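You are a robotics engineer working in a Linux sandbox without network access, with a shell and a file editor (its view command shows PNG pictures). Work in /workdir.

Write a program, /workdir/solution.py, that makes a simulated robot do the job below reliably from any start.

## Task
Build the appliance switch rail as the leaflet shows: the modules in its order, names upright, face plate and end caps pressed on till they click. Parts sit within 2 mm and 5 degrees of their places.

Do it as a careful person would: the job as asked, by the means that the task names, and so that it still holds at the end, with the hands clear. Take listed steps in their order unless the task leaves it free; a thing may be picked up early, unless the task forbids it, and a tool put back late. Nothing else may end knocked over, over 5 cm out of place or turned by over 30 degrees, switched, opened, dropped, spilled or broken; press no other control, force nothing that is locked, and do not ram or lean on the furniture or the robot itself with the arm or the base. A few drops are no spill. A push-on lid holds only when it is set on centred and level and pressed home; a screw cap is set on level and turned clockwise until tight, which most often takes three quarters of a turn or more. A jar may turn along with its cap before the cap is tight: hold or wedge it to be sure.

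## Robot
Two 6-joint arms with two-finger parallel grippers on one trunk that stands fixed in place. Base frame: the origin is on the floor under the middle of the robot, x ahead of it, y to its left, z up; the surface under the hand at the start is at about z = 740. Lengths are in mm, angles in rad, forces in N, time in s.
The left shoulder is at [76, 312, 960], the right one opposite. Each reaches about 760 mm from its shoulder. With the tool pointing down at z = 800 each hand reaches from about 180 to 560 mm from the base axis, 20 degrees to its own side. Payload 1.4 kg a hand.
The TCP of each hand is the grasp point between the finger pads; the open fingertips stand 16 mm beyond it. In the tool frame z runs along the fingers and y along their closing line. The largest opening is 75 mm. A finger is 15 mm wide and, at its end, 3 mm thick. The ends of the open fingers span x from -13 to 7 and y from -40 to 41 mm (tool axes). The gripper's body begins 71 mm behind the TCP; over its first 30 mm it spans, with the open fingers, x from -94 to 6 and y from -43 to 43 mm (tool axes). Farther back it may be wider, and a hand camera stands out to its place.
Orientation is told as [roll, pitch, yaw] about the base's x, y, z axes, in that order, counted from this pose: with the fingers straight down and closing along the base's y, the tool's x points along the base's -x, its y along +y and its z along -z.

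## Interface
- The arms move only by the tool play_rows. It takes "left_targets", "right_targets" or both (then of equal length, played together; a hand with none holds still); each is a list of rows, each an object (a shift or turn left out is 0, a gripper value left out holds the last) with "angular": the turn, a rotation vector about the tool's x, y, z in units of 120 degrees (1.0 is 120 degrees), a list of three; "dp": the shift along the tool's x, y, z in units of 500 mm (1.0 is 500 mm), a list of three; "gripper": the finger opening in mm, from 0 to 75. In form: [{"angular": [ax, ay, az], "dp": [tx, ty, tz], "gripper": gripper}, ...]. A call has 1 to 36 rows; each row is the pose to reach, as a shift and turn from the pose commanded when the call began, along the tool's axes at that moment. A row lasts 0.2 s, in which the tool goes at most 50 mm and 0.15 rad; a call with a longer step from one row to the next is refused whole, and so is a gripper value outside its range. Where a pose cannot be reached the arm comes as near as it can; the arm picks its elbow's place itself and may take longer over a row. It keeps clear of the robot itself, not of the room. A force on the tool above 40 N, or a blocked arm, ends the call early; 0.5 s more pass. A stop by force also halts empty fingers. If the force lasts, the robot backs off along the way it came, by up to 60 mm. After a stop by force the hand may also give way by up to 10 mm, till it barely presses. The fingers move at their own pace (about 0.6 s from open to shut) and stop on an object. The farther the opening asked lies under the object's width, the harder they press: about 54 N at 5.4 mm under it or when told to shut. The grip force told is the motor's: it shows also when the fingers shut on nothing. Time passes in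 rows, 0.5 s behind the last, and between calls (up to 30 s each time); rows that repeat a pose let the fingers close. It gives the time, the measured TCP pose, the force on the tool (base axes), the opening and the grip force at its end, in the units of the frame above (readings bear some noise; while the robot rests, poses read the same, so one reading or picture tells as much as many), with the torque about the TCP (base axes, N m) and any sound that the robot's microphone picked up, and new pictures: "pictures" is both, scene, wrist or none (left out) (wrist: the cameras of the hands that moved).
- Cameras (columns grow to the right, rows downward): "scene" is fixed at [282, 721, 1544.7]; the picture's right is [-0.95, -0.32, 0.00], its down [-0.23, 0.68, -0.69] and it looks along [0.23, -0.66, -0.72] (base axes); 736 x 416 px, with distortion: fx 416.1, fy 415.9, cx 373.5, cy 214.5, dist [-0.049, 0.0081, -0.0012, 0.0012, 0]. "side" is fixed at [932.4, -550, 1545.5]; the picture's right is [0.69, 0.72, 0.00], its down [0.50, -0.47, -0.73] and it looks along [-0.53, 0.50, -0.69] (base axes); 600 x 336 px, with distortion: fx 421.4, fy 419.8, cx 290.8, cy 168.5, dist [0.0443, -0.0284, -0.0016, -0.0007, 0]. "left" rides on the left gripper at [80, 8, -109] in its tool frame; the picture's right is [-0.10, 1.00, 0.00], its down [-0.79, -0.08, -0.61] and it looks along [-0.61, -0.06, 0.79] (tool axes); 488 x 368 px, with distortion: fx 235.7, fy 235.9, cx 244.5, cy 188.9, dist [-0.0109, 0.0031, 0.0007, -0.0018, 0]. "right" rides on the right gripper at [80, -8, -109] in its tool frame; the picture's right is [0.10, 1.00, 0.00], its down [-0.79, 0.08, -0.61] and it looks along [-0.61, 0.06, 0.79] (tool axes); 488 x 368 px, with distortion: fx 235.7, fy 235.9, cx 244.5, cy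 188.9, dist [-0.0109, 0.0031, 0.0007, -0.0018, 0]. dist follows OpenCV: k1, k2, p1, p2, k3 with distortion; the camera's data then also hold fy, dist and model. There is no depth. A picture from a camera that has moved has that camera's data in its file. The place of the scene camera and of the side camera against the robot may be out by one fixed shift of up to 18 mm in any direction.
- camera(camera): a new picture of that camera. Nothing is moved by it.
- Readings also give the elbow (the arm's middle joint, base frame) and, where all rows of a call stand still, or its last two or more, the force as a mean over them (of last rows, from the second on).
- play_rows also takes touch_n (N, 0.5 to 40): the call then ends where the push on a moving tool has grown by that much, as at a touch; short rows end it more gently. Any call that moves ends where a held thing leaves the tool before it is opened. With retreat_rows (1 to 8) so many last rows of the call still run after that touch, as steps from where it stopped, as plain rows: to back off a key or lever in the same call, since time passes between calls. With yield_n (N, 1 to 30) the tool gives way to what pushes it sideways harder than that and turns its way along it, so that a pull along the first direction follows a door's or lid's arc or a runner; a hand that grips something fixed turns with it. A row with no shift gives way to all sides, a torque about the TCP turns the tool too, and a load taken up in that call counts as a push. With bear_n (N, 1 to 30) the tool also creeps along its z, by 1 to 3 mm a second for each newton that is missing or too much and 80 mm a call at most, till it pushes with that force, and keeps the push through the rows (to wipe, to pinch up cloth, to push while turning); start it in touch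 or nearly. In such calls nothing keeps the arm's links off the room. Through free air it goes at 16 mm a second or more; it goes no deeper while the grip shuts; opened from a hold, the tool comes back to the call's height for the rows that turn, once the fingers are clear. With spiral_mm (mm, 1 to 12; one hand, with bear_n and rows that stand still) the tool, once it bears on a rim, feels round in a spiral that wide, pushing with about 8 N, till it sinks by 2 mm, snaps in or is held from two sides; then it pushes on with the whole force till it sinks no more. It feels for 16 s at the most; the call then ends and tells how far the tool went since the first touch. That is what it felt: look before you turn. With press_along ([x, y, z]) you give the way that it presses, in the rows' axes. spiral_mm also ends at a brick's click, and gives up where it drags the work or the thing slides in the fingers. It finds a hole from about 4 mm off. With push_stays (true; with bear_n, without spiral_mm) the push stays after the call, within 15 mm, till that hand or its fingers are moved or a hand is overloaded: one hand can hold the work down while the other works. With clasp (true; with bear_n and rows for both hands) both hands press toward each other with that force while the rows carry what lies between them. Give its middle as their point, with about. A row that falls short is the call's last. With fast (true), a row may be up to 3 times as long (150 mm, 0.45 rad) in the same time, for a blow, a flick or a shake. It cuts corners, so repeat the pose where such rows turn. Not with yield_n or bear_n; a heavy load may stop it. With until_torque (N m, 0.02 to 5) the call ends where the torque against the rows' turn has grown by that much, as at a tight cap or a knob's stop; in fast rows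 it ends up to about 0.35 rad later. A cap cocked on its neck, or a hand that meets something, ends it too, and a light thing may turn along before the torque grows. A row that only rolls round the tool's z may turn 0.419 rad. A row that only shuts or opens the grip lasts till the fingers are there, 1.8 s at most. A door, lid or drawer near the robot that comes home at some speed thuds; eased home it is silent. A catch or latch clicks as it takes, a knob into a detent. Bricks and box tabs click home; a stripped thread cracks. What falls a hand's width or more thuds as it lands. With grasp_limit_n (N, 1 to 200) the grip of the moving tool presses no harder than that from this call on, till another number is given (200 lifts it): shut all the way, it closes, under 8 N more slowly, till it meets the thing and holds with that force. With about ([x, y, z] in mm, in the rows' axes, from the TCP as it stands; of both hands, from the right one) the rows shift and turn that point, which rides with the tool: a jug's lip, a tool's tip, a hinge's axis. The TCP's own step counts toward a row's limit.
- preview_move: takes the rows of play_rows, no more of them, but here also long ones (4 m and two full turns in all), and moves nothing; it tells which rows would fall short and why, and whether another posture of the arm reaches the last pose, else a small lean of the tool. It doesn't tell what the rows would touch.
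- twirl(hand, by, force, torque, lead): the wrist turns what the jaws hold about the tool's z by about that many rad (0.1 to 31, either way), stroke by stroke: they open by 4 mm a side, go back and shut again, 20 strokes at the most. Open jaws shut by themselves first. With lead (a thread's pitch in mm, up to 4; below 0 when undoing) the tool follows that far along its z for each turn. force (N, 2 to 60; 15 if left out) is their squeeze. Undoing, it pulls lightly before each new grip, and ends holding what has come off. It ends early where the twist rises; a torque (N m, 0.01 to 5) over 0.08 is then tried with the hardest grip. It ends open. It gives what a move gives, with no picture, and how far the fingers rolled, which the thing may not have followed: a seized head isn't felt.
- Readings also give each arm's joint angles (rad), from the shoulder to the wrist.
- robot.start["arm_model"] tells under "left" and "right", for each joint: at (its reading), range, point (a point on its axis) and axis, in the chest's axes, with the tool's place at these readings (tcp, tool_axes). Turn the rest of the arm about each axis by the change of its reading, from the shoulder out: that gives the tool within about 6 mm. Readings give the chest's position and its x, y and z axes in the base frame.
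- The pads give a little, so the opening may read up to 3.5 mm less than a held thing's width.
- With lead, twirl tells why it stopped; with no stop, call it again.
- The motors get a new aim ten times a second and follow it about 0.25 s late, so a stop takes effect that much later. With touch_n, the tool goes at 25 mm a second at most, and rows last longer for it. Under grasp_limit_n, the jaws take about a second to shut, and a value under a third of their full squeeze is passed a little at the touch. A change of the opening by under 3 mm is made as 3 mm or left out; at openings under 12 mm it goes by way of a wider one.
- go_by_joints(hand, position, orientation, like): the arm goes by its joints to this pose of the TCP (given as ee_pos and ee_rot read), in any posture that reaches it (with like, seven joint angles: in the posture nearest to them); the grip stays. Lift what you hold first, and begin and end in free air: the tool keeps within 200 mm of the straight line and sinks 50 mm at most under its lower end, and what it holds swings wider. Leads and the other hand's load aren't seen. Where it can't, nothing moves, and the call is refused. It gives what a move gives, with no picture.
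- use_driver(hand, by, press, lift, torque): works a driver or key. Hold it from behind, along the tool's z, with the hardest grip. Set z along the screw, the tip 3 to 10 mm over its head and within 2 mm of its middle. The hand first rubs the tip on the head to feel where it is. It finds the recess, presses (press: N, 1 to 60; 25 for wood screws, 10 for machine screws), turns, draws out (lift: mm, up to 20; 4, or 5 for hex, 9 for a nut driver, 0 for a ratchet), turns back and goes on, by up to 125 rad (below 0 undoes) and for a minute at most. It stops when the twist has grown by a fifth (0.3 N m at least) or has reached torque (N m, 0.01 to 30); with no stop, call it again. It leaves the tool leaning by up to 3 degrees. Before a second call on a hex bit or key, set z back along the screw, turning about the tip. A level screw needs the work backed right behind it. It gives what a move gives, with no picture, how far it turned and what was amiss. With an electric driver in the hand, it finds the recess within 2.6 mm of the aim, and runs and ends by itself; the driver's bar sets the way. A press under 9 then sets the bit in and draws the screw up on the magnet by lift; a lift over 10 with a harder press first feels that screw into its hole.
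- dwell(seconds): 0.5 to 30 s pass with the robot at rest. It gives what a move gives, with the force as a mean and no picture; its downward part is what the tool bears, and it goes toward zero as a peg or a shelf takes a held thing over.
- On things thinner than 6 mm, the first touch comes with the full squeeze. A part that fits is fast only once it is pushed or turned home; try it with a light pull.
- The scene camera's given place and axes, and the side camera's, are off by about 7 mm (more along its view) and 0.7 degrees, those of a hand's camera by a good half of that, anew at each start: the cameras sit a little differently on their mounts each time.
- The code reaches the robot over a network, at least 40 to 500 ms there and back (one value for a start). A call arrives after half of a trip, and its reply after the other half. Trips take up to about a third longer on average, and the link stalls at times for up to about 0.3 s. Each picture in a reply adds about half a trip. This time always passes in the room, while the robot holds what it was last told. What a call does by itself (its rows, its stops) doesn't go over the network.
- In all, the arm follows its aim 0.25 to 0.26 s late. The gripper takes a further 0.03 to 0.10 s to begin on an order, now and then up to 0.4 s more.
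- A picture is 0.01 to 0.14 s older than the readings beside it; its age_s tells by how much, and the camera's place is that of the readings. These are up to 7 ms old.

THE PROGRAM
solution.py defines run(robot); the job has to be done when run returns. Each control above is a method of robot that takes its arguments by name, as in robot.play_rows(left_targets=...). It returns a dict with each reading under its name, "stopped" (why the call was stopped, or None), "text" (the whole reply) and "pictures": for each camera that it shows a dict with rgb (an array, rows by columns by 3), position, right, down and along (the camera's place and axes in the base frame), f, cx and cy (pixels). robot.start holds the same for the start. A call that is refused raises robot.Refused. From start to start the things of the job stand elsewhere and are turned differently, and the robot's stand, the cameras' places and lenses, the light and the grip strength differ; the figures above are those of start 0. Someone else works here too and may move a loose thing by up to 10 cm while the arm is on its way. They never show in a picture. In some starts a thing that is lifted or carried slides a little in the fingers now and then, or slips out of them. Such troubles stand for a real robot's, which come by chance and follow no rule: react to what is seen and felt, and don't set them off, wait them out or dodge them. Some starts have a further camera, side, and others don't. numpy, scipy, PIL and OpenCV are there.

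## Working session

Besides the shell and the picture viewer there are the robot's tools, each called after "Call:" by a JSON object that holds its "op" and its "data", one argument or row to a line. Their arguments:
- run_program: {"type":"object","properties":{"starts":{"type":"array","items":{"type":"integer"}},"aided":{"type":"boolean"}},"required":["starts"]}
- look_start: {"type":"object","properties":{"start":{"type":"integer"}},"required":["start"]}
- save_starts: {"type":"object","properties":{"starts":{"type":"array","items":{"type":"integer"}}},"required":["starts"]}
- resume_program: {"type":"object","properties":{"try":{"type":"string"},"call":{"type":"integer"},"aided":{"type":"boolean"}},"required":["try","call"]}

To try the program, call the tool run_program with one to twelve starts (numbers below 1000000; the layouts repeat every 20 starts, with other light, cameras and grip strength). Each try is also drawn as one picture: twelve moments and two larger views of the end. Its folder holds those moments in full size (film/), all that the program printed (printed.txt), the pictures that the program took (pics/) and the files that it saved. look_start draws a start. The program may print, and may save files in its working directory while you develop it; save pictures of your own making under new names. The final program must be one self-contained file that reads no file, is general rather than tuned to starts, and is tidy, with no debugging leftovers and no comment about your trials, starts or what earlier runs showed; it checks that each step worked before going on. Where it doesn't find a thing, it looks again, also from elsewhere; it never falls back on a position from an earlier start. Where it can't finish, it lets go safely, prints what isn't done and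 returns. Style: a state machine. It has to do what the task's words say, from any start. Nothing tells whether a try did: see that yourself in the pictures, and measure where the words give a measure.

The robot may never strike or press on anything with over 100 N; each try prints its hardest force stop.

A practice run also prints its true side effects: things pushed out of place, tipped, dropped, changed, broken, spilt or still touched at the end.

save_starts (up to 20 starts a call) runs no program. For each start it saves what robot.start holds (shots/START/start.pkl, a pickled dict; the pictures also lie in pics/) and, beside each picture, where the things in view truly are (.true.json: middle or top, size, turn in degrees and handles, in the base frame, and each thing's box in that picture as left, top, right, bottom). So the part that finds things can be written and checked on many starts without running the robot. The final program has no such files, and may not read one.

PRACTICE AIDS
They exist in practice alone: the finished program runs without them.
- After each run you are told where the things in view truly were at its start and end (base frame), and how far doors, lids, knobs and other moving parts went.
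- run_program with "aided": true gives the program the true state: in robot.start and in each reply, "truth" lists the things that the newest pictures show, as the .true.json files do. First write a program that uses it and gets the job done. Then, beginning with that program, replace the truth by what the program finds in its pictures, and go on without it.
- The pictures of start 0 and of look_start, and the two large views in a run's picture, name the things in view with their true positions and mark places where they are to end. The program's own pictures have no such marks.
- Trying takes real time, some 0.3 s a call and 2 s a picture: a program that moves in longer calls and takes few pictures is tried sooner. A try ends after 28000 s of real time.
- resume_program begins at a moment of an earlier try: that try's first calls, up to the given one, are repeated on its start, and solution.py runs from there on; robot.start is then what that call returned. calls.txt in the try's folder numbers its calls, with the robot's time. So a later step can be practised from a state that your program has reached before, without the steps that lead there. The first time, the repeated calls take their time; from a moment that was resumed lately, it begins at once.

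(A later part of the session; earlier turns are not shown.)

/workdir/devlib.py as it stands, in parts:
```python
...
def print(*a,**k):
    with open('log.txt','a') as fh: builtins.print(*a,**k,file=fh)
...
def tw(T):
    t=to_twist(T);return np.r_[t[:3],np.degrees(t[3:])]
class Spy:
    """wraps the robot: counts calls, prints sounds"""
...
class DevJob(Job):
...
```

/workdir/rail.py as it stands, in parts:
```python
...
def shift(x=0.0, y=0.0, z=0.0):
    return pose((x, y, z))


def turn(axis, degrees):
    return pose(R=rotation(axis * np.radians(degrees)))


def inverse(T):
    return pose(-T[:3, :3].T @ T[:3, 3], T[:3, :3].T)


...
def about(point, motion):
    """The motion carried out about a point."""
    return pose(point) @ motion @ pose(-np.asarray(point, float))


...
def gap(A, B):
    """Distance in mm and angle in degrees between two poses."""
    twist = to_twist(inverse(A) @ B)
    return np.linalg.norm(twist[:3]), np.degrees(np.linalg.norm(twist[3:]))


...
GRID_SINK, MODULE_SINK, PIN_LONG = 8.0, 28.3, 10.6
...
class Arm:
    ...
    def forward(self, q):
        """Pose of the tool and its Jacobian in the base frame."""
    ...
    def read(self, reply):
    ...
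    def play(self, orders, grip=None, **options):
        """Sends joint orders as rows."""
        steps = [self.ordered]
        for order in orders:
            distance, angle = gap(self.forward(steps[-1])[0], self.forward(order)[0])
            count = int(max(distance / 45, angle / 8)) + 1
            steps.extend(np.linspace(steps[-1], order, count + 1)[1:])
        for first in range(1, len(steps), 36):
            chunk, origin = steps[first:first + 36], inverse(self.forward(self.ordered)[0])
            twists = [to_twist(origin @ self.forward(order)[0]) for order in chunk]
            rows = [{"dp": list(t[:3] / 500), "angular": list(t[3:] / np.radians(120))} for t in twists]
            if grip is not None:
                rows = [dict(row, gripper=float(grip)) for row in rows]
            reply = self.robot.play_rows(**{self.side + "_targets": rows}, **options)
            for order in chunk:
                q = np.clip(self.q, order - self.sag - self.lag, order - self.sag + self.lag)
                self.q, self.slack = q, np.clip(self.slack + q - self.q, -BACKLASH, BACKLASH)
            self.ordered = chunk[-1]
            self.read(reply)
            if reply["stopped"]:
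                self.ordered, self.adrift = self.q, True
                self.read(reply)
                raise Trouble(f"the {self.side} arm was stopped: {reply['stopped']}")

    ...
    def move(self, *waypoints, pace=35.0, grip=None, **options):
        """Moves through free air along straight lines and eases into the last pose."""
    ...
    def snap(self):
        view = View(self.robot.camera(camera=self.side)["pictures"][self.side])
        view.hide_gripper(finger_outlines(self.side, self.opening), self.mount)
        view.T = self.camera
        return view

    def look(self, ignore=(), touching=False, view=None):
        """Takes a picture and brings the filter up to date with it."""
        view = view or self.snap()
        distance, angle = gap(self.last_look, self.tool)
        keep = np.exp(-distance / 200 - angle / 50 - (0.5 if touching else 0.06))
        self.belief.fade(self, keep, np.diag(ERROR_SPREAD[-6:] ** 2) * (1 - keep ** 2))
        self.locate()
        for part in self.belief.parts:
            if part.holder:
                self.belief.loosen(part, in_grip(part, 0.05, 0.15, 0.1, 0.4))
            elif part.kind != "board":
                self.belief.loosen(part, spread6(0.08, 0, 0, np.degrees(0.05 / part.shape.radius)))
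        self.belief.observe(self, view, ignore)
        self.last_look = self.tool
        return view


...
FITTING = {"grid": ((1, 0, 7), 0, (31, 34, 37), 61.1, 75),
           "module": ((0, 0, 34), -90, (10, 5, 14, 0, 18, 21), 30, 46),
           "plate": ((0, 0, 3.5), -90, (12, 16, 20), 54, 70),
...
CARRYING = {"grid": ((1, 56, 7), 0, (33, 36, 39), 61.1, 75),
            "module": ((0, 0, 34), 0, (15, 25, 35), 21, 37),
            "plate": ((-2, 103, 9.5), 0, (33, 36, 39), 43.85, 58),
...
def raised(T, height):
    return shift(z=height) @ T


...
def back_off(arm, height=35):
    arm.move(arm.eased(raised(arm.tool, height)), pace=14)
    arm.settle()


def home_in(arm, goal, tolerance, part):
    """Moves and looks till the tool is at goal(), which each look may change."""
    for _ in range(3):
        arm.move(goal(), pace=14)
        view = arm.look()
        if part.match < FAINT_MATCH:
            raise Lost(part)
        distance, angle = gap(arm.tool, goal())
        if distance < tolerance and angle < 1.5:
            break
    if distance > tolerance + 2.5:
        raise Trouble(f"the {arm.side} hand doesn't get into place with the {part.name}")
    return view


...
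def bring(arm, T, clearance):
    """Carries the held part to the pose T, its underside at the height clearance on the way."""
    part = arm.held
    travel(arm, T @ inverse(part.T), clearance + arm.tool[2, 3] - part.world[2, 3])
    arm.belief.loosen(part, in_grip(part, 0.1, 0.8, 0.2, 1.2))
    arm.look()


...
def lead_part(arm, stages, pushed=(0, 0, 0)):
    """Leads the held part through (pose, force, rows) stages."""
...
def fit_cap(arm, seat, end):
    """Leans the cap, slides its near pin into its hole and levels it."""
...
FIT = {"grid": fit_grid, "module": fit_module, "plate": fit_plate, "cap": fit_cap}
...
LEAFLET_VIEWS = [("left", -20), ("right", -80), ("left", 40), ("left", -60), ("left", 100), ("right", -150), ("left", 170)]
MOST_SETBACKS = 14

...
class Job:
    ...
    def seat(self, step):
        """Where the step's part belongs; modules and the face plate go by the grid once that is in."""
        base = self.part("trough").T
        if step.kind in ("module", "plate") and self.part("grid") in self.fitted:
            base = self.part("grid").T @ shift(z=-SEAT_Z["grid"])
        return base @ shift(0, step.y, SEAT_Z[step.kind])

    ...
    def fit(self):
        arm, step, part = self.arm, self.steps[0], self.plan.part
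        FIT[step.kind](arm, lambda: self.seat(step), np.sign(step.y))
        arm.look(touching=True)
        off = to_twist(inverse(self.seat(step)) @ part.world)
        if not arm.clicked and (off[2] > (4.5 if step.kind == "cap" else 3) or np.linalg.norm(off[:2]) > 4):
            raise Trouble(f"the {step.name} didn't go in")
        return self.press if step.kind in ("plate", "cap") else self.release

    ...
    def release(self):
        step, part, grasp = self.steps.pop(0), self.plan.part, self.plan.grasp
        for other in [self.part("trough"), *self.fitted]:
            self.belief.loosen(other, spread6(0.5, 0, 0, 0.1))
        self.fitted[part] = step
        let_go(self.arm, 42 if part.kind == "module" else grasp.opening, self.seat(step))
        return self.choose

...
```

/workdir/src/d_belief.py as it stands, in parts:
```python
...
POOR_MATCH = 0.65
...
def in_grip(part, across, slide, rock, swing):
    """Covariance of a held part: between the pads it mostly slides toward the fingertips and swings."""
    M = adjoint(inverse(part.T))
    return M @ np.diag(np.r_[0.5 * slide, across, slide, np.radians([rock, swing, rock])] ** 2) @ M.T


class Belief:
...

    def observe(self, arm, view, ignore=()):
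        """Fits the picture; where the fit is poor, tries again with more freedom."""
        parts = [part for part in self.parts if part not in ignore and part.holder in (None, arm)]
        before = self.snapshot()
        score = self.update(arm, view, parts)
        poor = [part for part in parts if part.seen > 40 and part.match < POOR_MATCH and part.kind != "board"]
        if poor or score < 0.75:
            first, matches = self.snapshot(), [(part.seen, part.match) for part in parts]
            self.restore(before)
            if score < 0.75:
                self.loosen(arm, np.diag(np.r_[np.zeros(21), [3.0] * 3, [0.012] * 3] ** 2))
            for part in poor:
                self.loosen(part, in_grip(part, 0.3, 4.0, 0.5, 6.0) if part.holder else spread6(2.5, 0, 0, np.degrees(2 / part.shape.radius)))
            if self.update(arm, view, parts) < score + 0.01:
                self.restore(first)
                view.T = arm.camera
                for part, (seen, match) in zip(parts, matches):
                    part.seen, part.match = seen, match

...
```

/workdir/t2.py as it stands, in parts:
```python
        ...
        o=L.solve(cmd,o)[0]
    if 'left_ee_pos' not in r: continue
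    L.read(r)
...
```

Call:
{"op": "resume_program", "data": {
  "try": "019_start101",
  "call": 270
}}

```text
start 101: the program ran to its end; ended at 726 s after 136 calls; force stops 0; side effects: rail end1 is still touched; picture: runs/022_start101/film.png
truly, at the start (base frame, mm): module grid middle [571.0, 45.0, 768.0], turned -90.0 degrees; red hob module middle [493.0, -225.0, 774.0], turned -90.0 degrees; white fuse module middle [493.0, 250.0, 774.0], turned -90.0 degrees; blue fridge module middle [568.0, 415.0, 774.0], turned -90.0 degrees; white fuse module middle [493.0, 380.0, 774.0], turned -90.0 degrees; yellow hood module middle [493.0, 315.0, 774.0], turned -90.0 degrees; white fuse module middle [568.0, -325.0, 774.0], turned -90.0 degrees; green washer module middle [493.0, -160.0, 774.0], turned -90.0 degrees; white fuse module middle [493.0, -290.0, 774.0], turned -90.0 degrees; face plate middle [656.0, 45.0, 767.0], turned -90.0 degrees; end cap middle [493.0, 445.0, 766.0], turned -90.0 degrees; end cap middle [493.0, -355.0, 766.0], turned -90.0 degrees; aluminium trough middle [484.0, 56.0, 769.0], turned -90.0 degrees; switch kit board middle [568.0, 45.0, 751.0], turned -90.0 degrees
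truly, at the end (base frame, mm): module grid middle [484.0, 46.0, 786.0], turned -90.0 degrees; red hob module middle [483.0, 144.0, 788.0], turned -90.0 degrees; white fuse module middle [483.0, 116.0, 788.0], turned -90.0 degrees; blue fridge module middle [483.0, 88.0, 788.0], turned -90.0 degrees; white fuse module middle [483.0, 60.0, 788.0], turned -90.0 degrees; yellow hood module middle [483.0, 32.0, 788.0], turned -90.0 degrees; white fuse module middle [483.0, -52.0, 788.0], turned -90.0 degrees; green washer module middle [483.0, -24.0, 788.0], turned -90.0 degrees; white fuse module middle [483.0, 4.0, 788.0], turned -90.0 degrees; face plate middle [483.0, 46.0, 793.0], turned -90.0 degrees; end cap middle [483.0, 184.0, 790.0], turned -90.0 degrees; end cap middle [488.0, -91.0, 819.0], turned -90.0 degrees; aluminium trough middle [483.0, 57.0, 769.0], turned -90.0 degrees; switch kit board middle [568.0, 46.0, 751.0], turned -90.0 degrees; switch rail leaflet middle [813.0, -9.0, 873.0], turned -89.0 degrees
truly, parts that move: laser bracket slides from 0 (shut) to 160 (open) mm: -0 at the start, -0 to -0 on the way, -0 at the end; laser pole crank turns from 0 (shut) to 2880 (open) degrees: -0 at the start, -0 to -0 on the way, -0 at the end
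```

```bash
cd /workdir; grep RES $(ls -d runs/022*)/log.txt | sort -s -k2,2
```

```text
RES E 0 0 out [ 4.4  0.5 10.5  0.7 -0.9 -0.3] False [ 5.1 -0.  29. ]
RES E 0 2 out [ 3.2  0.1 10.5  0.7 -0.9 -0.2] False [ 5.1 -0.  29. ]
RES E 0 -2 out [ 2.4  0.3 10.2 -0.  -0.5 -0.3] False [ 5.1 -0.  29. ]
RES E 2 1 out [ 6.   0.2 10.4  0.4 -0.7 -0.3] False [ 5.1 -0.  29. ]
RES E -2 -1 IN  [ 0.  -0.8  2.3 -0.4 -0.4 -0.2] False [ 5.1 -0.  29. ]
RES E -2 1 IN  [ 0.1 -1.1  2.4  0.  -0.5  0.1] False [ 5.1 -0.  29. ]
RES E 2 -1 out [ 4.7  0.2 10.3  0.1 -0.7 -0.2] False [ 5.1 -0.  29. ]
RES F 0 0 IN  [ 0.1 -1.1  2.6 -0.1  0.3 -0.2] False [ 5.1 -0.  29. ]
RES F 0 2 out [ 3.3  0.2 10.3  0.7 -1.  -0.3] False [ 5.1 -0.  29. ]
RES F 0 -2 IN  [ 0.1 -1.   2.3 -0.6  0.  -0.4] False [ 5.1 -0.  29. ]
RES F 2 1 out [ 4.   0.  10.3  0.5 -0.4 -0.4] False [ 5.1 -0.  29. ]
RES F -2 -1 IN  [ 0.2 -1.   2.4 -0.4 -0.4 -0.1] False [ 5.1 -0.  29. ]
RES F -2 1 IN  [ 0.2 -0.9  2.3  0.1 -0.4  0. ] False [ 5.1 -0.  29. ]
RES F 2 -1 out [ 3.2  0.4 10.1  0.2 -0.4 -0.1] False [ 5.1 -0.  29. ]
RES G 0 0 out [ 4.3  0.2 10.8  0.4 -1.  -0.4] False [ 5.1 -0.  29. ]
RES G 0 2 out [ 3.5  0.1 10.5  0.6 -1.  -0.2] False [ 5.1 -0.  29. ]
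RES G 0 -2 out [ 2.8  0.3 10.3  0.  -0.6 -0.4] False [ 5.1 -0.  29. ]
RES G 2 1 out [ 6.2  0.2 10.5  0.5 -0.9 -0.2] False [ 5.1 -0.  29. ]
RES G -2 -1 IN  [-0.2 -1.   2.3 -0.3 -0.2 -0.1] False [ 5.1 -0.  29. ]
RES G -2 1 out [ 1.2  0.4 10.   0.6 -0.6 -0.2] False [ 5.1 -0.  29. ]
RES G 2 -1 out [ 6.2  0.2 10.4  0.3 -0.7 -0.1] False [ 5.1 -0.  29. ]
```

```bash
cd /workdir && python3 - <<'E'
def sub(p,a,b):
    s=open(p).read();assert s.count(a)==1,(p,a,s.count(a));open(p,'w').write(s.replace(a,b))
sub('src/d_belief.py','def observe(self, arm, view, ignore=()):','def observe(self, arm, view, firm=()):')
sub('src/d_belief.py','''"""Fits the picture; where the fit is poor, tries again with more freedom."""
        parts = [part for part in self.parts if part not in ignore and part.holder in (None, arm)]''','''"""Fits the picture; where the fit is poor, tries again with more freedom for all but the firm parts."""
        parts = [part for part in self.parts if part.holder in (None, arm)]''')
sub('src/d_belief.py','part.match < POOR_MATCH and part.kind != "board"]','part.match < POOR_MATCH and part.kind != "board" and part not in firm]')
sub('src/e_arm.py','''def look(self, ignore=(), touching=False, view=None):
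        """Takes a picture and brings the filter up to date with it."""
        view = view or self.snap()''','''def look(self, touching=False):
        """Takes a picture and brings the filter up to date with it."""
        view = self.snap()''')
sub('src/e_arm.py','self.belief.observe(self, view, ignore)','self.belief.observe(self, view, [self.held] if touching else [])')
sub('src/e_arm.py','in_grip(part, 0.05, 0.15, 0.1, 0.4)','in_grip(part, 0.05, 0.12, 0.1, 0.4)')
sub('src/g_plan.py','"module": ((0, 0, 34), -90','"module": ((0, 0, 35), -90')
sub('src/g_plan.py','"module": ((0, 0, 34), 0','"module": ((0, 0, 35), 0')
sub('src/h_hand.py','for _ in range(3):\n        arm.move(goal()','for _ in range(4):\n        arm.move(goal()')
sub('src/i_job.py','MOST_SETBACKS = 14','MOST_SETBACKS = 8')
sub('src/i_job.py','        self.fitted[part] = step\n','        self.fitted[part], self.setbacks = step, 0\n')
sub('src/i_job.py','(off[2] > (4.5 if step.kind == "cap" else 3) or np.linalg.norm(off[:2]) > 4)','(off[2] > (5 if step.kind == "cap" else 4) or np.linalg.norm(off[:2]) > 5)')
E
./build.sh; cat >> devlib.py <<'E'
_release=DevJob.release
def release(s):
    step,part=s.steps[0],s.plan.part;r=_release(s)
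    print('   after',tw(inverse(s.seat(step))@part.T),part.seen,round(float(part.match),2));return r
DevJob.release=release
_inspect=DevJob.inspect
def inspect(s):
    r=_inspect(s)
    for part,step in s.fitted.items():print('   final',part.name,tw(inverse(s.seat(step))@part.T),part.seen,round(float(part.match),2))
    return r
DevJob.inspect=inspect
E
cat > solution.py <<'E'
import sys;sys.path.insert(0,'/workdir')
from devlib import *
def variant(arm,seat,end,name):
    cap=arm.held
    def at(back,out,height,roll=0):
        return seat()@shift(back,out*end,PIN_LONG+height)@about((-17.5,0,0),turn(Y,-roll))
    first={'H':(0,.3,5),'I':(4,1.5,4,14),'J':(0,0,5),'K':(4,1.5,5)}[name]
    for k in range(2):
        arm.move(at(*first)@inverse(cap.T),pace=14);arm.look()
        if gap(arm.held.world,at(*first))[0]<2.2:break
    print('   start',tw(inverse(at(*first))@cap.world)[:3])
    across,out=seat()[:3,0],end*seat()[:3,1]
    if name=='H':
        lead_part(arm,[(at(0,.3,-1),-.5*Z,4)])
        aim=arm.forward(arm.ordered)[0]
        r=arm.robot.play_rows(**{arm.side+'_targets':[{'dp':[0.,0.,0.]}]*3},bear_n=8,spiral_mm=5,press_along=list(aim[:3,:3].T@-Z))
        print('   spiral',r['text'][:260].replace('\n',' | '))
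        arm.read(r);arm.ordered=arm.q;arm.read(r);arm.adrift=True
    if name=='I':
        lead_part(arm,[(at(4,1.5,-2,14),-Z,5),(at(4,-1,-2,14),-2*out-2*Z,5),(at(2.5,-1,-3,14),-across-1.5*out-2.5*Z,3),(at(0,0,-3,14),-2*across-2.5*Z,6),(at(0,0,-4,7),-1.5*across-2.5*Z,3),(at(0,0,-5,0),-.5*across-2.5*Z,3),(at(0,0,-9,0),-3*Z,4)])
    if name=='J':
        st=[(at(0,0,-2),-Z,4),(at(0,0,-3),-2.5*Z,1)]
        for k in range(1,41):
            a=k*2*np.pi/10;r=.5+4*k/40
            st.append((at(r*np.cos(a),r*np.sin(a),-3),1.5*(np.cos(a)*out-np.sin(a)*across)-2.5*Z,1))
        lead_part(arm,st+[(at(0,0,-5),-2.5*Z,4),(at(0,0,-9),-3*Z,4)])
    if name=='K':
        st=[(at(4,1.5,-2),-Z,4)]
        for k in range(9):
            x=4-k;s=-1 if k%2==0 else 1
            st.append((at(x,-2 if s<0 else 1.5,-3),2*s*out-.7*across-2.5*Z,4))
        lead_part(arm,st+[(at(0,0,-5),-2.5*Z,4),(at(0,0,-9),-3*Z,4)])
def run(robot):
    job=DevJob(Spy(robot));rng=np.random.default_rng(int(abs(robot.start['left_ee_pos'][0])*10))
    def trials(arm,seat,end):
        if not hasattr(arm.held,'tried'):
            arm.held.tried=True
            bring(arm,raised(seat(),32),822)
            for name in list(rng.permutation(list('HIJK')))+list(rng.permutation(list('HIJK'))):
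                dx,dy=rng.uniform(-1.5,1.5,2)
                try:
                    variant(arm,lambda:seat()@shift(dx,dy*end),end,name)
                    arm.look(touching=True)
                    off=tw(inverse(seat())@arm.held.world)
                    print('RES',name,arm.side,f'{dx:.1f} {dy:.1f}','IN ' if off[2]<5 else 'out',off,arm.clicked,tw(arm.held.T)[:3])
                except Trouble as t:print('RES',name,arm.side,'TROUBLE',t)
                if arm.clicked:return
                back_off(arm,22)
        fit_cap(arm,seat,end)
    FIT['cap']=trials
    job.run()
E
cp rail.py tmp/rail023.py
```

```text
(no output)
```

Call:
{"op": "run_program", "data": {
  "starts": [307,308,309,310,311,312,314,315,316,317,318,319]
}}

```text
start 307: the program ran to its end; ended at 556 s after 319 calls; force stops 0; side effects: none; picture: runs/023_start307/film.png
truly, at the start (base frame, mm): module grid middle [571.0, 45.0, 768.0], turned -90.0 degrees; red hob module middle [493.0, -225.0, 774.0], turned -90.0 degrees; white fuse module middle [493.0, 250.0, 774.0], turned -90.0 degrees; blue fridge module middle [568.0, 415.0, 774.0], turned -90.0 degrees; white fuse module middle [493.0, 380.0, 774.0], turned -90.0 degrees; yellow hood module middle [493.0, 315.0, 774.0], turned -90.0 degrees; white fuse module middle [568.0, -325.0, 774.0], turned -90.0 degrees; green washer module middle [493.0, -160.0, 774.0], turned -90.0 degrees; white fuse module middle [493.0, -290.0, 774.0], turned -90.0 degrees; face plate middle [656.0, 45.0, 767.0], turned -90.0 degrees; end cap middle [493.0, 445.0, 766.0], turned -90.0 degrees; end cap middle [493.0, -355.0, 766.0], turned -90.0 degrees; aluminium trough middle [484.0, 56.0, 769.0], turned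 -90.0 degrees; switch kit board middle [568.0, 45.0, 751.0], turned -90.0 degrees
truly, at the end (base frame, mm): module grid middle [484.0, 45.0, 786.0], turned -90.0 degrees; red hob module middle [484.0, 144.0, 788.0], turned -90.0 degrees; white fuse module middle [483.0, 60.0, 788.0], turned -90.0 degrees; blue fridge module middle [483.0, 88.0, 788.0], turned -90.0 degrees; white fuse module middle [484.0, 116.0, 788.0], turned -90.0 degrees; yellow hood module middle [483.0, 32.0, 788.0], turned -90.0 degrees; white fuse module middle [483.0, -52.0, 788.0], turned -90.0 degrees; green washer module middle [483.0, -24.0, 788.0], turned -90.0 degrees; white fuse module middle [483.0, 4.0, 788.0], turned -90.0 degrees; face plate middle [484.0, 46.0, 793.0], turned -90.0 degrees; end cap middle [484.0, 184.0, 790.0], turned -90.0 degrees; end cap middle [483.0, -92.0, 790.0], turned -90.0 degrees; aluminium trough middle [484.0, 56.0, 769.0], turned -90.0 degrees; switch kit board middle [568.0, 45.0, 751.0], turned -90.0 degrees
truly, parts that move: laser bracket slides from 0 (shut) to 160 (open) mm: -0 at the start, -0 to -0 on the way, -0 at the end; laser pole crank turns from 0 (shut) to 2880 (open) degrees: -0 at the start, -0 to -0 on the way, -0 at the end
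The rail is built.

start 308: the program ran to its end; ended at 853 s after 447 calls; force stops 0; side effects: none; picture: runs/023_start308/film.png
truly, at the start (base frame, mm): module grid middle [571.0, 45.0, 768.0], turned -90.0 degrees; red hob module middle [493.0, -225.0, 774.0], turned -90.0 degrees; white fuse module middle [493.0, 250.0, 774.0], turned -90.0 degrees; blue fridge module middle [568.0, 415.0, 774.0], turned -90.0 degrees; white fuse module middle [493.0, 380.0, 774.0], turned -90.0 degrees; yellow hood module middle [493.0, 315.0, 774.0], turned -90.0 degrees; white fuse module middle [568.0, -325.0, 774.0], turned -90.0 degrees; green washer module middle [493.0, -160.0, 774.0], turned -90.0 degrees; white fuse module middle [493.0, -290.0, 774.0], turned -90.0 degrees; face plate middle [656.0, 45.0, 767.0], turned -90.0 degrees; end cap middle [493.0, 445.0, 766.0], turned -90.0 degrees; end cap middle [493.0, -355.0, 766.0], turned -90.0 degrees; aluminium trough middle [484.0, 56.0, 769.0], turned -90.0 degrees; switch kit board middle [568.0, 45.0, 751.0], turned -90.0 degrees
truly, at the end (base frame, mm): module grid middle [484.0, 45.0, 786.0], turned -90.0 degrees; red hob module middle [484.0, 143.0, 788.0], turned -90.0 degrees; white fuse module middle [484.0, 59.0, 788.0], turned -90.0 degrees; blue fridge module middle [484.0, 87.0, 788.0], turned -90.0 degrees; white fuse module middle [484.0, 115.0, 788.0], turned -90.0 degrees; yellow hood module middle [484.0, 31.0, 788.0], turned -90.0 degrees; white fuse module middle [484.0, -53.0, 788.0], turned -90.0 degrees; green washer module middle [484.0, -25.0, 788.0], turned -90.0 degrees; white fuse module middle [484.0, 3.0, 788.0], turned -90.0 degrees;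 face plate middle [484.0, 45.0, 793.0], turned -90.0 degrees; end cap middle [484.0, 183.0, 790.0], turned -90.0 degrees; end cap middle [483.0, -93.0, 790.0], turned -90.0 degrees; aluminium trough middle [484.0, 56.0, 769.0], turned -90.0 degrees; switch kit board middle [568.0, 45.0, 751.0], turned -90.0 degrees
truly, parts that move: laser bracket slides from 0 (shut) to 160 (open) mm: -0 at the start, -0 to -0 on the way, -0 at the end; laser pole crank turns from 0 (shut) to 2880 (open) degrees: -0 at the start, -0 to -0 on the way, -0 at the end
Setback: the red module isn't where it was
Setback: the fuse didn't go in
Setback: the fuse didn't go in
Setback: the fuse didn't go in
Setback: the fuse didn't go in
Setback: the left arm was stopped: stopped in row 5 (left hand): the held thing left the tool; the commanded pose is now the measured one
Setback: the end cap didn't go in
The grid may not sit right.
The yellow module may not sit right.
The green module may not sit right.
The fuse may not sit right.
The fuse may not sit right.
The face plate may not sit right.
The rail is built.

start 309: the program ran to its end; ended at 646 s after 336 calls; force stops 0; side effects: none; picture: runs/023_start309/film.png
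truly, at the start (base frame, mm): module grid middle [571.0, 45.0, 768.0], turned -90.0 degrees; red hob module middle [493.0, -225.0, 774.0], turned -90.0 degrees; white fuse module middle [493.0, 250.0, 774.0], turned -90.0 degrees; blue fridge module middle [568.0, 415.0, 774.0], turned -90.0 degrees; white fuse module middle [493.0, 380.0, 774.0], turned -90.0 degrees; yellow hood module middle [493.0, 315.0, 774.0], turned -90.0 degrees; white fuse module middle [568.0, -325.0, 774.0], turned -90.0 degrees; green washer module middle [493.0, -160.0, 774.0], turned -90.0 degrees; white fuse module middle [493.0, -290.0, 774.0], turned -90.0 degrees; face plate middle [656.0, 45.0, 767.0], turned -90.0 degrees; end cap middle [493.0, 445.0, 766.0], turned -90.0 degrees; end cap middle [493.0, -355.0, 766.0], turned -90.0 degrees; aluminium trough middle [484.0, 56.0, 769.0], turned -90.0 degrees; switch kit board middle [568.0, 45.0, 751.0], turned -90.0 degrees
truly, at the end (base frame, mm): module grid middle [484.0, 45.0, 786.0], turned -90.0 degrees; red hob module middle [483.0, 143.0, 788.0], turned -90.0 degrees; white fuse module middle [483.0, 59.0, 788.0], turned -90.0 degrees; blue fridge module middle [483.0, 87.0, 788.0], turned -90.0 degrees; white fuse module middle [484.0, 115.0, 788.0], turned -90.0 degrees; yellow hood module middle [483.0, 31.0, 788.0], turned -90.0 degrees; white fuse module middle [484.0, -53.0, 788.0], turned -90.0 degrees; green washer module middle [484.0, -25.0, 788.0], turned -90.0 degrees; white fuse module middle [484.0, 3.0, 788.0], turned -90.0 degrees; face plate middle [484.0, 45.0, 793.0], turned -90.0 degrees; end cap middle [484.0, 183.0, 790.0], turned -91.0 degrees; end cap middle [484.0, -93.0, 790.0], turned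 -90.0 degrees; aluminium trough middle [484.0, 56.0, 769.0], turned -90.0 degrees; switch kit board middle [568.0, 45.0, 751.0], turned -90.0 degrees
truly, parts that move: laser bracket slides from 0 (shut) to 160 (open) mm: -0 at the start, -0 to -0 on the way, -0 at the end; laser pole crank turns from 0 (shut) to 2880 (open) degrees: -0 at the start, -0 to -0 on the way, -0 at the end
Setback: the fuse isn't where it was
Setback: the fingers didn't close on the fuse
The rail is built.

start 310: the program ran to its end; ended at 573 s after 328 calls; force stops 0; side effects: none; picture: runs/023_start310/film.png
truly, at the start (base frame, mm): module grid middle [571.0, 45.0, 768.0], turned -90.0 degrees; red hob module middle [493.0, -225.0, 774.0], turned -90.0 degrees; white fuse module middle [493.0, 250.0, 774.0], turned -90.0 degrees; blue fridge module middle [568.0, 415.0, 774.0], turned -90.0 degrees; white fuse module middle [493.0, 380.0, 774.0], turned -90.0 degrees; yellow hood module middle [493.0, 315.0, 774.0], turned -90.0 degrees; white fuse module middle [568.0, -325.0, 774.0], turned -90.0 degrees; green washer module middle [493.0, -160.0, 774.0], turned -90.0 degrees; white fuse module middle [493.0, -290.0, 774.0], turned -90.0 degrees; face plate middle [656.0, 45.0, 767.0], turned -90.0 degrees; end cap middle [493.0, 445.0, 766.0], turned -90.0 degrees; end cap middle [493.0, -355.0, 766.0], turned -90.0 degrees; aluminium trough middle [484.0, 56.0, 769.0], turned -90.0 degrees; switch kit board middle [568.0, 45.0, 751.0], turned -90.0 degrees
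truly, at the end (base frame, mm): module grid middle [484.0, 45.0, 786.0], turned -90.0 degrees; red hob module middle [483.0, 143.0, 788.0], turned -90.0 degrees; white fuse module middle [483.0, 59.0, 788.0], turned -90.0 degrees; blue fridge module middle [483.0, 87.0, 788.0], turned -90.0 degrees; white fuse module middle [483.0, 115.0, 788.0], turned -90.0 degrees; yellow hood module middle [484.0, 31.0, 788.0], turned -90.0 degrees; white fuse module middle [484.0, -53.0, 788.0], turned -90.0 degrees; green washer module middle [484.0, -25.0, 788.0], turned -90.0 degrees; white fuse module middle [484.0, 3.0, 788.0], turned -90.0 degrees; face plate middle [483.0, 45.0, 793.0], turned -90.0 degrees; end cap middle [483.0, 183.0, 790.0], turned -91.0 degrees; end cap middle [484.0, -93.0, 790.0], turned -90.0 degrees; aluminium trough middle [483.0, 56.0, 769.0], turned -90.0 degrees; switch kit board middle [568.0, 45.0, 751.0], turned -90.0 degrees
truly, parts that move: laser bracket slides from 0 (shut) to 160 (open) mm: -0 at the start, -0 to -0 on the way, -0 at the end; laser pole crank turns from 0 (shut) to 2880 (open) degrees: -0 at the start, -0 to -0 on the way, -0 at the end
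Setback: the red module didn't go in
The rail is built.

start 311: the program ran to its end; ended at 596 s after 329 calls; force stops 0; side effects: none; picture: runs/023_start311/film.png
truly, at the start (base frame, mm): module grid middle [571.0, 45.0, 768.0], turned -90.0 degrees; red hob module middle [493.0, -225.0, 774.0], turned -90.0 degrees; white fuse module middle [493.0, 250.0, 774.0], turned -90.0 degrees; blue fridge module middle [568.0, 415.0, 774.0], turned -90.0 degrees; white fuse module middle [493.0, 380.0, 774.0], turned -90.0 degrees; yellow hood module middle [493.0, 315.0, 774.0], turned -90.0 degrees; white fuse module middle [568.0, -325.0, 774.0], turned -90.0 degrees; green washer module middle [493.0, -160.0, 774.0], turned -90.0 degrees; white fuse module middle [493.0, -290.0, 774.0], turned -90.0 degrees; face plate middle [656.0, 45.0, 767.0], turned -90.0 degrees; end cap middle [493.0, 445.0, 766.0], turned -90.0 degrees; end cap middle [493.0, -355.0, 766.0], turned -90.0 degrees; aluminium trough middle [484.0, 56.0, 769.0], turned -90.0 degrees; switch kit board middle [568.0, 45.0, 751.0], turned -90.0 degrees
truly, at the end (base frame, mm): module grid middle [484.0, 45.0, 786.0], turned -90.0 degrees; red hob module middle [483.0, 143.0, 788.0], turned -90.0 degrees; white fuse module middle [484.0, 59.0, 788.0], turned -90.0 degrees; blue fridge module middle [483.0, 87.0, 788.0], turned -90.0 degrees; white fuse module middle [483.0, 115.0, 788.0], turned -90.0 degrees; yellow hood module middle [483.0, 31.0, 788.0], turned -90.0 degrees; white fuse module middle [484.0, -53.0, 788.0], turned -90.0 degrees; green washer module middle [484.0, -25.0, 788.0], turned -90.0 degrees; white fuse module middle [484.0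, 3.0, 788.0], turned -90.0 degrees; face plate middle [484.0, 45.0, 793.0], turned -90.0 degrees; end cap middle [484.0, 183.0, 790.0], turned -89.0 degrees; end cap middle [484.0, -93.0, 790.0], turned -91.0 degrees; aluminium trough middle [484.0, 56.0, 769.0], turned -90.0 degrees; switch kit board middle [568.0, 45.0, 751.0], turned -90.0 degrees
truly, parts that move: laser bracket slides from 0 (shut) to 160 (open) mm: -0 at the start, -0 to -0 on the way, -0 at the end; laser pole crank turns from 0 (shut) to 2880 (open) degrees: -0 at the start, -0 to -0 on the way, -0 at the end
Setback: the blue module didn't go in
The rail is built.

start 312: the program ran to its end; ended at 876 s after 491 calls; force stops 0; side effects: none; picture: runs/023_start312/film.png
truly, at the start (base frame, mm): module grid middle [571.0, 45.0, 768.0], turned -90.0 degrees; red hob module middle [493.0, -225.0, 774.0], turned -90.0 degrees; white fuse module middle [493.0, 250.0, 774.0], turned -90.0 degrees; blue fridge module middle [568.0, 415.0, 774.0], turned -90.0 degrees; white fuse module middle [493.0, 380.0, 774.0], turned -90.0 degrees; yellow hood module middle [493.0, 315.0, 774.0], turned -90.0 degrees; white fuse module middle [568.0, -325.0, 774.0], turned -90.0 degrees; green washer module middle [493.0, -160.0, 774.0], turned -90.0 degrees; white fuse module middle [493.0, -290.0, 774.0], turned -90.0 degrees; face plate middle [656.0, 45.0, 767.0], turned -90.0 degrees; end cap middle [493.0, 445.0, 766.0], turned -90.0 degrees; end cap middle [493.0, -355.0, 766.0], turned -90.0 degrees; aluminium trough middle [484.0, 56.0, 769.0], turned -90.0 degrees; switch kit board middle [568.0, 45.0, 751.0], turned -90.0 degrees
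truly, at the end (base frame, mm): module grid middle [484.0, 45.0, 786.0], turned -90.0 degrees; red hob module middle [483.0, 143.0, 788.0], turned -90.0 degrees; white fuse module middle [483.0, 115.0, 788.0], turned -90.0 degrees; blue fridge module middle [483.0, 87.0, 788.0], turned -90.0 degrees; white fuse module middle [483.0, 59.0, 788.0], turned -90.0 degrees; yellow hood module middle [483.0, 31.0, 788.0], turned -90.0 degrees; white fuse module middle [484.0, -53.0, 788.0], turned -90.0 degrees; green washer module middle [484.0, -25.0, 788.0], turned -89.0 degrees; white fuse module middle [483.0, 3.0, 788.0], turned -90.0 degrees; face plate middle [483.0, 45.0, 793.0], turned -90.0 degrees; end cap middle [483.0, 183.0, 790.0], turned -90.0 degrees; end cap middle [483.0, -93.0, 790.0], turned -90.0 degrees; aluminium trough middle [483.0, 55.0, 769.0], turned -90.0 degrees; switch kit board middle [568.0, 45.0, 751.0], turned -90.0 degrees
truly, parts that move: laser bracket slides from 0 (shut) to 160 (open) mm: -0 at the start, -0 to -0 on the way, -0 at the end; laser pole crank turns from 0 (shut) to 2880 (open) degrees: -0 at the start, -0 to -0 on the way, -0 at the end
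Setback: the grid didn't go in
Setback: the grid didn't go in
Setback: the grid didn't go in
Setback: the grid didn't go in
Setback: the left arm was stopped: stopped in row 4 (left hand): the held thing left the tool; the commanded pose is now the measured one
Setback: the end cap didn't go in
Setback: the end cap didn't go in
Setback: the end cap didn't go in
Setback: the end cap didn't go in
Setback: the end cap didn't go in
The grid may not sit right.
The red module may not sit right.
The blue module may not sit right.
The fuse may not sit right.
The fuse may not sit right.
The fuse may not sit right.
The face plate may not sit right.
The rail is built.

start 314: the program ran to its end; ended at 649 s after 381 calls; force stops 0; side effects: none; picture: runs/023_start314/film.png
truly, at the start (base frame, mm): module grid middle [571.0, 45.0, 768.0], turned -90.0 degrees; red hob module middle [493.0, -225.0, 774.0], turned -90.0 degrees; white fuse module middle [493.0, 250.0, 774.0], turned -90.0 degrees; blue fridge module middle [568.0, 415.0, 774.0], turned -90.0 degrees; white fuse module middle [493.0, 380.0, 774.0], turned -90.0 degrees; yellow hood module middle [493.0, 315.0, 774.0], turned -90.0 degrees; white fuse module middle [568.0, -325.0, 774.0], turned -90.0 degrees; green washer module middle [493.0, -160.0, 774.0], turned -90.0 degrees; white fuse module middle [493.0, -290.0, 774.0], turned -90.0 degrees; face plate middle [656.0, 45.0, 767.0], turned -90.0 degrees; end cap middle [493.0, 445.0, 766.0], turned -90.0 degrees; end cap middle [493.0, -355.0, 766.0], turned -90.0 degrees
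truly, at the end (base frame, mm): module grid middle [484.0, 45.0, 786.0], turned -90.0 degrees; red hob module middle [483.0, 143.0, 788.0], turned -90.0 degrees; white fuse module middle [483.0, 59.0, 788.0], turned -90.0 degrees; blue fridge module middle [483.0, 87.0, 788.0], turned -90.0 degrees; white fuse module middle [483.0, 115.0, 788.0], turned -90.0 degrees; yellow hood module middle [483.0, 31.0, 788.0], turned -90.0 degrees; white fuse module middle [483.0, -53.0, 788.0], turned -90.0 degrees; green washer module middle [483.0, -25.0, 788.0], turned -90.0 degrees; white fuse module middle [483.0, 3.0, 788.0], turned -90.0 degrees; face plate middle [483.0, 45.0, 793.0], turned -90.0 degrees; end cap middle [483.0, 183.0, 790.0], turned -90.0 degrees; end cap middle [483.0, -93.0, 790.0], turned -90.0 degrees; aluminium trough middle [483.0, 56.0, 769.0], turned -90.0 degrees; switch kit board middle [568.0, 45.0, 751.0], turned -90.0 degrees
truly, parts that move: laser bracket slides from 0 (shut) to 160 (open) mm: -0 at the start, -0 to -0 on the way, -0 at the end; laser pole crank turns from 0 (shut) to 2880 (open) degrees: -0 at the start, -0 to -0 on the way, -0 at the end
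Setback: the fingers didn't close on the red module
Setback: the red module didn't go in
Setback: the green module isn't where it was
The rail is built.

start 315: the program ran to its end; ended at 497 s after 316 calls; force stops 0; side effects: none; picture: runs/023_start315/film.png
truly, at the start (base frame, mm): module grid middle [571.0, 45.0, 768.0], turned -90.0 degrees; red hob module middle [493.0, -225.0, 774.0], turned -90.0 degrees; white fuse module middle [493.0, 250.0, 774.0], turned -90.0 degrees; blue fridge module middle [568.0, 415.0, 774.0], turned -90.0 degrees; white fuse module middle [493.0, 380.0, 774.0], turned -90.0 degrees; yellow hood module middle [493.0, 315.0, 774.0], turned -90.0 degrees; white fuse module middle [568.0, -325.0, 774.0], turned -90.0 degrees; green washer module middle [493.0, -160.0, 774.0], turned -90.0 degrees; white fuse module middle [493.0, -290.0, 774.0], turned -90.0 degrees; face plate middle [656.0, 45.0, 767.0], turned -90.0 degrees; end cap middle [493.0, 445.0, 766.0], turned -90.0 degrees; end cap middle [493.0, -355.0, 766.0], turned -90.0 degrees; aluminium trough middle [484.0, 56.0, 769.0], turned -90.0 degrees; switch kit board middle [568.0, 45.0, 751.0], turned -90.0 degrees
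truly, at the end (base frame, mm): module grid middle [484.0, 44.0, 786.0], turned -90.0 degrees; red hob module middle [484.0, 142.0, 788.0], turned -90.0 degrees; white fuse module middle [483.0, 58.0, 788.0], turned -90.0 degrees; blue fridge module middle [483.0, 86.0, 788.0], turned -90.0 degrees; white fuse module middle [483.0, 114.0, 788.0], turned -90.0 degrees; yellow hood module middle [483.0, 30.0, 788.0], turned -90.0 degrees; white fuse module middle [483.0, -54.0, 788.0], turned -90.0 degrees; green washer module middle [483.0, -26.0, 788.0], turned -90.0 degrees; white fuse module middle [483.0, 2.0, 788.0], turned -90.0 degrees; face plate middle [483.0, 44.0, 793.0], turned -90.0 degrees; end cap middle [483.0, 182.0, 790.0], turned -90.0 degrees; end cap middle [483.0, -94.0, 790.0], turned -90.0 degrees; aluminium trough middle [483.0, 55.0, 769.0], turned -90.0 degrees; switch kit board middle [568.0, 45.0, 751.0], turned -90.0 degrees
truly, parts that move: laser bracket slides from 0 (shut) to 160 (open) mm: -0 at the start, -0 to -0 on the way, -0 at the end; laser pole crank turns from 0 (shut) to 2880 (open) degrees: -0 at the start, -0 to -0 on the way, -0 at the end
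Setback: the left arm was stopped: stopped in row 5 (left hand): the held thing left the tool; the commanded pose is now the measured one
Setback: the red module didn't go in
The rail is built.

start 316: the program ran to its end; ended at 665 s after 394 calls; force stops 0; side effects: none; picture: runs/023_start316/film.png
truly, at the start (base frame, mm): module grid middle [571.0, 45.0, 768.0], turned -90.0 degrees; red hob module middle [493.0, -225.0, 774.0], turned -90.0 degrees; white fuse module middle [493.0, 250.0, 774.0], turned -90.0 degrees; blue fridge module middle [568.0, 415.0, 774.0], turned -90.0 degrees; white fuse module middle [493.0, 380.0, 774.0], turned -90.0 degrees; yellow hood module middle [493.0, 315.0, 774.0], turned -90.0 degrees; white fuse module middle [568.0, -325.0, 774.0], turned -90.0 degrees; green washer module middle [493.0, -160.0, 774.0], turned -90.0 degrees; white fuse module middle [493.0, -290.0, 774.0], turned -90.0 degrees; face plate middle [656.0, 45.0, 767.0], turned -90.0 degrees; end cap middle [493.0, 445.0, 766.0], turned -90.0 degrees; end cap middle [493.0, -355.0, 766.0], turned -90.0 degrees
truly, at the end (base frame, mm): module grid middle [483.0, 45.0, 786.0], turned -90.0 degrees; red hob module middle [483.0, 142.0, 788.0], turned -90.0 degrees; white fuse module middle [483.0, 58.0, 788.0], turned -90.0 degrees; blue fridge module middle [483.0, 86.0, 788.0], turned -90.0 degrees; white fuse module middle [483.0, 114.0, 788.0], turned -90.0 degrees; yellow hood module middle [483.0, 30.0, 788.0], turned -90.0 degrees; white fuse module middle [483.0, -54.0, 788.0], turned -90.0 degrees; green washer module middle [483.0, -26.0, 788.0], turned -90.0 degrees; white fuse module middle [483.0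, 2.0, 788.0], turned -90.0 degrees; face plate middle [483.0, 44.0, 793.0], turned -90.0 degrees; end cap middle [484.0, 182.0, 790.0], turned -90.0 degrees; end cap middle [483.0, -94.0, 790.0], turned -90.0 degrees; aluminium trough middle [483.0, 55.0, 769.0], turned -90.0 degrees; switch kit board middle [568.0, 45.0, 751.0], turned -90.0 degrees
truly, parts that move: laser bracket slides from 0 (shut) to 160 (open) mm: -0 at the start, -0 to -0 on the way, -0 at the end; laser pole crank turns from 0 (shut) to 2880 (open) degrees: -0 at the start, -0 to -0 on the way, -0 at the end
Setback: the red module didn't go in
Setback: the blue module isn't where it was
Setback: the end cap didn't go in
The end cap may not sit right.
The rail is built.

start 317: the program ran to its end; ended at 665 s after 391 calls; force stops 0; side effects: none; picture: runs/023_start317/film.png
truly, at the start (base frame, mm): module grid middle [571.0, 45.0, 768.0], turned -90.0 degrees; red hob module middle [493.0, -225.0, 774.0], turned -90.0 degrees; white fuse module middle [493.0, 250.0, 774.0], turned -90.0 degrees; blue fridge module middle [568.0, 415.0, 774.0], turned -90.0 degrees; white fuse module middle [493.0, 380.0, 774.0], turned -90.0 degrees; yellow hood module middle [493.0, 315.0, 774.0], turned -90.0 degrees; white fuse module middle [568.0, -325.0, 774.0], turned -90.0 degrees; green washer module middle [493.0, -160.0, 774.0], turned -90.0 degrees; white fuse module middle [493.0, -290.0, 774.0], turned -90.0 degrees; face plate middle [656.0, 45.0, 767.0], turned -90.0 degrees; end cap middle [493.0, 445.0, 766.0], turned -90.0 degrees; end cap middle [493.0, -355.0, 766.0], turned -90.0 degrees; aluminium trough middle [484.0, 56.0, 769.0], turned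 -90.0 degrees; switch kit board middle [568.0, 45.0, 751.0], turned -90.0 degrees
truly, at the end (base frame, mm): module grid middle [484.0, 45.0, 786.0], turned -90.0 degrees; red hob module middle [483.0, 143.0, 788.0], turned -90.0 degrees; white fuse module middle [483.0, 59.0, 788.0], turned -90.0 degrees; blue fridge module middle [483.0, 87.0, 788.0], turned -90.0 degrees; white fuse module middle [483.0, 115.0, 788.0], turned -90.0 degrees; yellow hood module middle [483.0, 31.0, 788.0], turned -90.0 degrees; white fuse module middle [483.0, -53.0, 788.0], turned -90.0 degrees; green washer module middle [483.0, -25.0, 788.0], turned -90.0 degrees; white fuse module middle [483.0, 3.0, 788.0], turned -90.0 degrees; face plate middle [484.0, 45.0, 793.0], turned -90.0 degrees; end cap middle [484.0, 183.0, 790.0], turned -90.0 degrees; end cap middle [483.0, -93.0, 790.0], turned -90.0 degrees; aluminium trough middle [484.0, 55.0, 769.0], turned -90.0 degrees; switch kit board middle [568.0, 45.0, 751.0], turned -90.0 degrees
truly, parts that move: laser bracket slides from 0 (shut) to 160 (open) mm: -0 at the start, -0 to -0 on the way, -0 at the end; laser pole crank turns from 0 (shut) to 2880 (open) degrees: -0 at the start, -0 to -0 on the way, -0 at the end
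Setback: the end cap didn't go in
The rail is built.

start 318: the program ran to its end; ended at 710 s after 430 calls; force stops 0; side effects: none; picture: runs/023_start318/film.png
truly, at the start (base frame, mm): module grid middle [571.0, 45.0, 768.0], turned -90.0 degrees; red hob module middle [493.0, -225.0, 774.0], turned -90.0 degrees; white fuse module middle [493.0, 250.0, 774.0], turned -90.0 degrees; blue fridge module middle [568.0, 415.0, 774.0], turned -90.0 degrees; white fuse module middle [493.0, 380.0, 774.0], turned -90.0 degrees; yellow hood module middle [493.0, 315.0, 774.0], turned -90.0 degrees; white fuse module middle [568.0, -325.0, 774.0], turned -90.0 degrees; green washer module middle [493.0, -160.0, 774.0], turned -90.0 degrees; white fuse module middle [493.0, -290.0, 774.0], turned -90.0 degrees; face plate middle [656.0, 45.0, 767.0], turned -90.0 degrees; end cap middle [493.0, 445.0, 766.0], turned -90.0 degrees; end cap middle [493.0, -355.0, 766.0], turned -90.0 degrees; aluminium trough middle [484.0, 56.0, 769.0], turned -90.0 degrees; switch kit board middle [568.0, 45.0, 751.0], turned -90.0 degrees
truly, at the end (base frame, mm): module grid middle [484.0, 45.0, 786.0], turned -90.0 degrees; red hob module middle [484.0, 143.0, 788.0], turned -90.0 degrees; white fuse module middle [483.0, 59.0, 788.0], turned -90.0 degrees; blue fridge module middle [484.0, 87.0, 788.0], turned -90.0 degrees; white fuse module middle [484.0, 115.0, 788.0], turned -90.0 degrees; yellow hood module middle [484.0, 31.0, 788.0], turned -90.0 degrees; white fuse module middle [484.0, -53.0, 788.0], turned -90.0 degrees; green washer module middle [484.0, -25.0, 788.0], turned -90.0 degrees; white fuse module middle [484.0, 3.0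, 788.0], turned -90.0 degrees; face plate middle [484.0, 45.0, 793.0], turned -90.0 degrees; end cap middle [484.0, 183.0, 790.0], turned -90.0 degrees; end cap middle [483.0, -93.0, 790.0], turned -90.0 degrees; aluminium trough middle [484.0, 55.0, 769.0], turned -90.0 degrees; switch kit board middle [568.0, 45.0, 751.0], turned -90.0 degrees
truly, parts that move: laser bracket slides from 0 (shut) to 160 (open) mm: -0 at the start, -0 to -0 on the way, -0 at the end; laser pole crank turns from 0 (shut) to 2880 (open) degrees: -0 at the start, -0 to -0 on the way, -0 at the end
Setback: the red module didn't go in
Setback: the fingers didn't close on the end cap
Setback: the end cap didn't go in
Setback: the end cap didn't go in
The rail is built.

start 319: the program ran to its end; ended at 707 s after 366 calls; force stops 0; side effects: none; picture: runs/023_start319/film.png
truly, at the start (base frame, mm): module grid middle [571.0, 45.0, 768.0], turned -90.0 degrees; red hob module middle [493.0, -225.0, 774.0], turned -90.0 degrees; white fuse module middle [493.0, 250.0, 774.0], turned -90.0 degrees; blue fridge module middle [568.0, 415.0, 774.0], turned -90.0 degrees; white fuse module middle [493.0, 380.0, 774.0], turned -90.0 degrees; yellow hood module middle [493.0, 315.0, 774.0], turned -90.0 degrees; white fuse module middle [568.0, -325.0, 774.0], turned -90.0 degrees; green washer module middle [493.0, -160.0, 774.0], turned -90.0 degrees; white fuse module middle [493.0, -290.0, 774.0], turned -90.0 degrees; face plate middle [656.0, 45.0, 767.0], turned -90.0 degrees; end cap middle [493.0, 445.0, 766.0], turned -90.0 degrees; end cap middle [493.0, -355.0, 766.0], turned -90.0 degrees; aluminium trough middle [484.0, 56.0, 769.0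], turned -90.0 degrees; switch kit board middle [568.0, 45.0, 751.0], turned -90.0 degrees
truly, at the end (base frame, mm): module grid middle [484.0, 45.0, 786.0], turned -90.0 degrees; red hob module middle [483.0, 143.0, 788.0], turned -90.0 degrees; white fuse module middle [483.0, 59.0, 788.0], turned -90.0 degrees; blue fridge module middle [483.0, 87.0, 788.0], turned -90.0 degrees; white fuse module middle [483.0, 115.0, 788.0], turned -90.0 degrees; yellow hood module middle [483.0, 31.0, 788.0], turned -90.0 degrees; white fuse module middle [483.0, -53.0, 788.0], turned -90.0 degrees; green washer module middle [483.0, -25.0, 788.0], turned -90.0 degrees; white fuse module middle [483.0, 3.0, 788.0], turned -90.0 degrees; face plate middle [483.0, 45.0, 793.0], turned -90.0 degrees; end cap middle [483.0, 183.0, 790.0], turned -90.0 degrees; end cap middle [483.0, -93.0, 790.0], turned -90.0 degrees; aluminium trough middle [483.0, 55.0, 769.0], turned -90.0 degrees; switch kit board middle [568.0, 45.0, 751.0], turned -90.0 degrees
truly, parts that move: laser bracket slides from 0 (shut) to 160 (open) mm: -0 at the start, -0 to -0 on the way, -0 at the end; laser pole crank turns from 0 (shut) to 2880 (open) degrees: -0 at the start, -0 to -0 on the way, -0 at the end
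Setback: the end cap didn't go in
The rail is built.
```

```bash
cd /workdir; cat runs/023*/log.txt | grep RES | awk '{k=$2" "$3; n[k]++; if($6=="IN")g[k]++} END{for(k in n)print k,g[k]+0"/"n[k]}' | sort
```

```text
H left 11/15
H right 10/22
I left 10/10
I right 18/19
J left 8/10
J right 16/18
K left 10/10
K right 20/20
```

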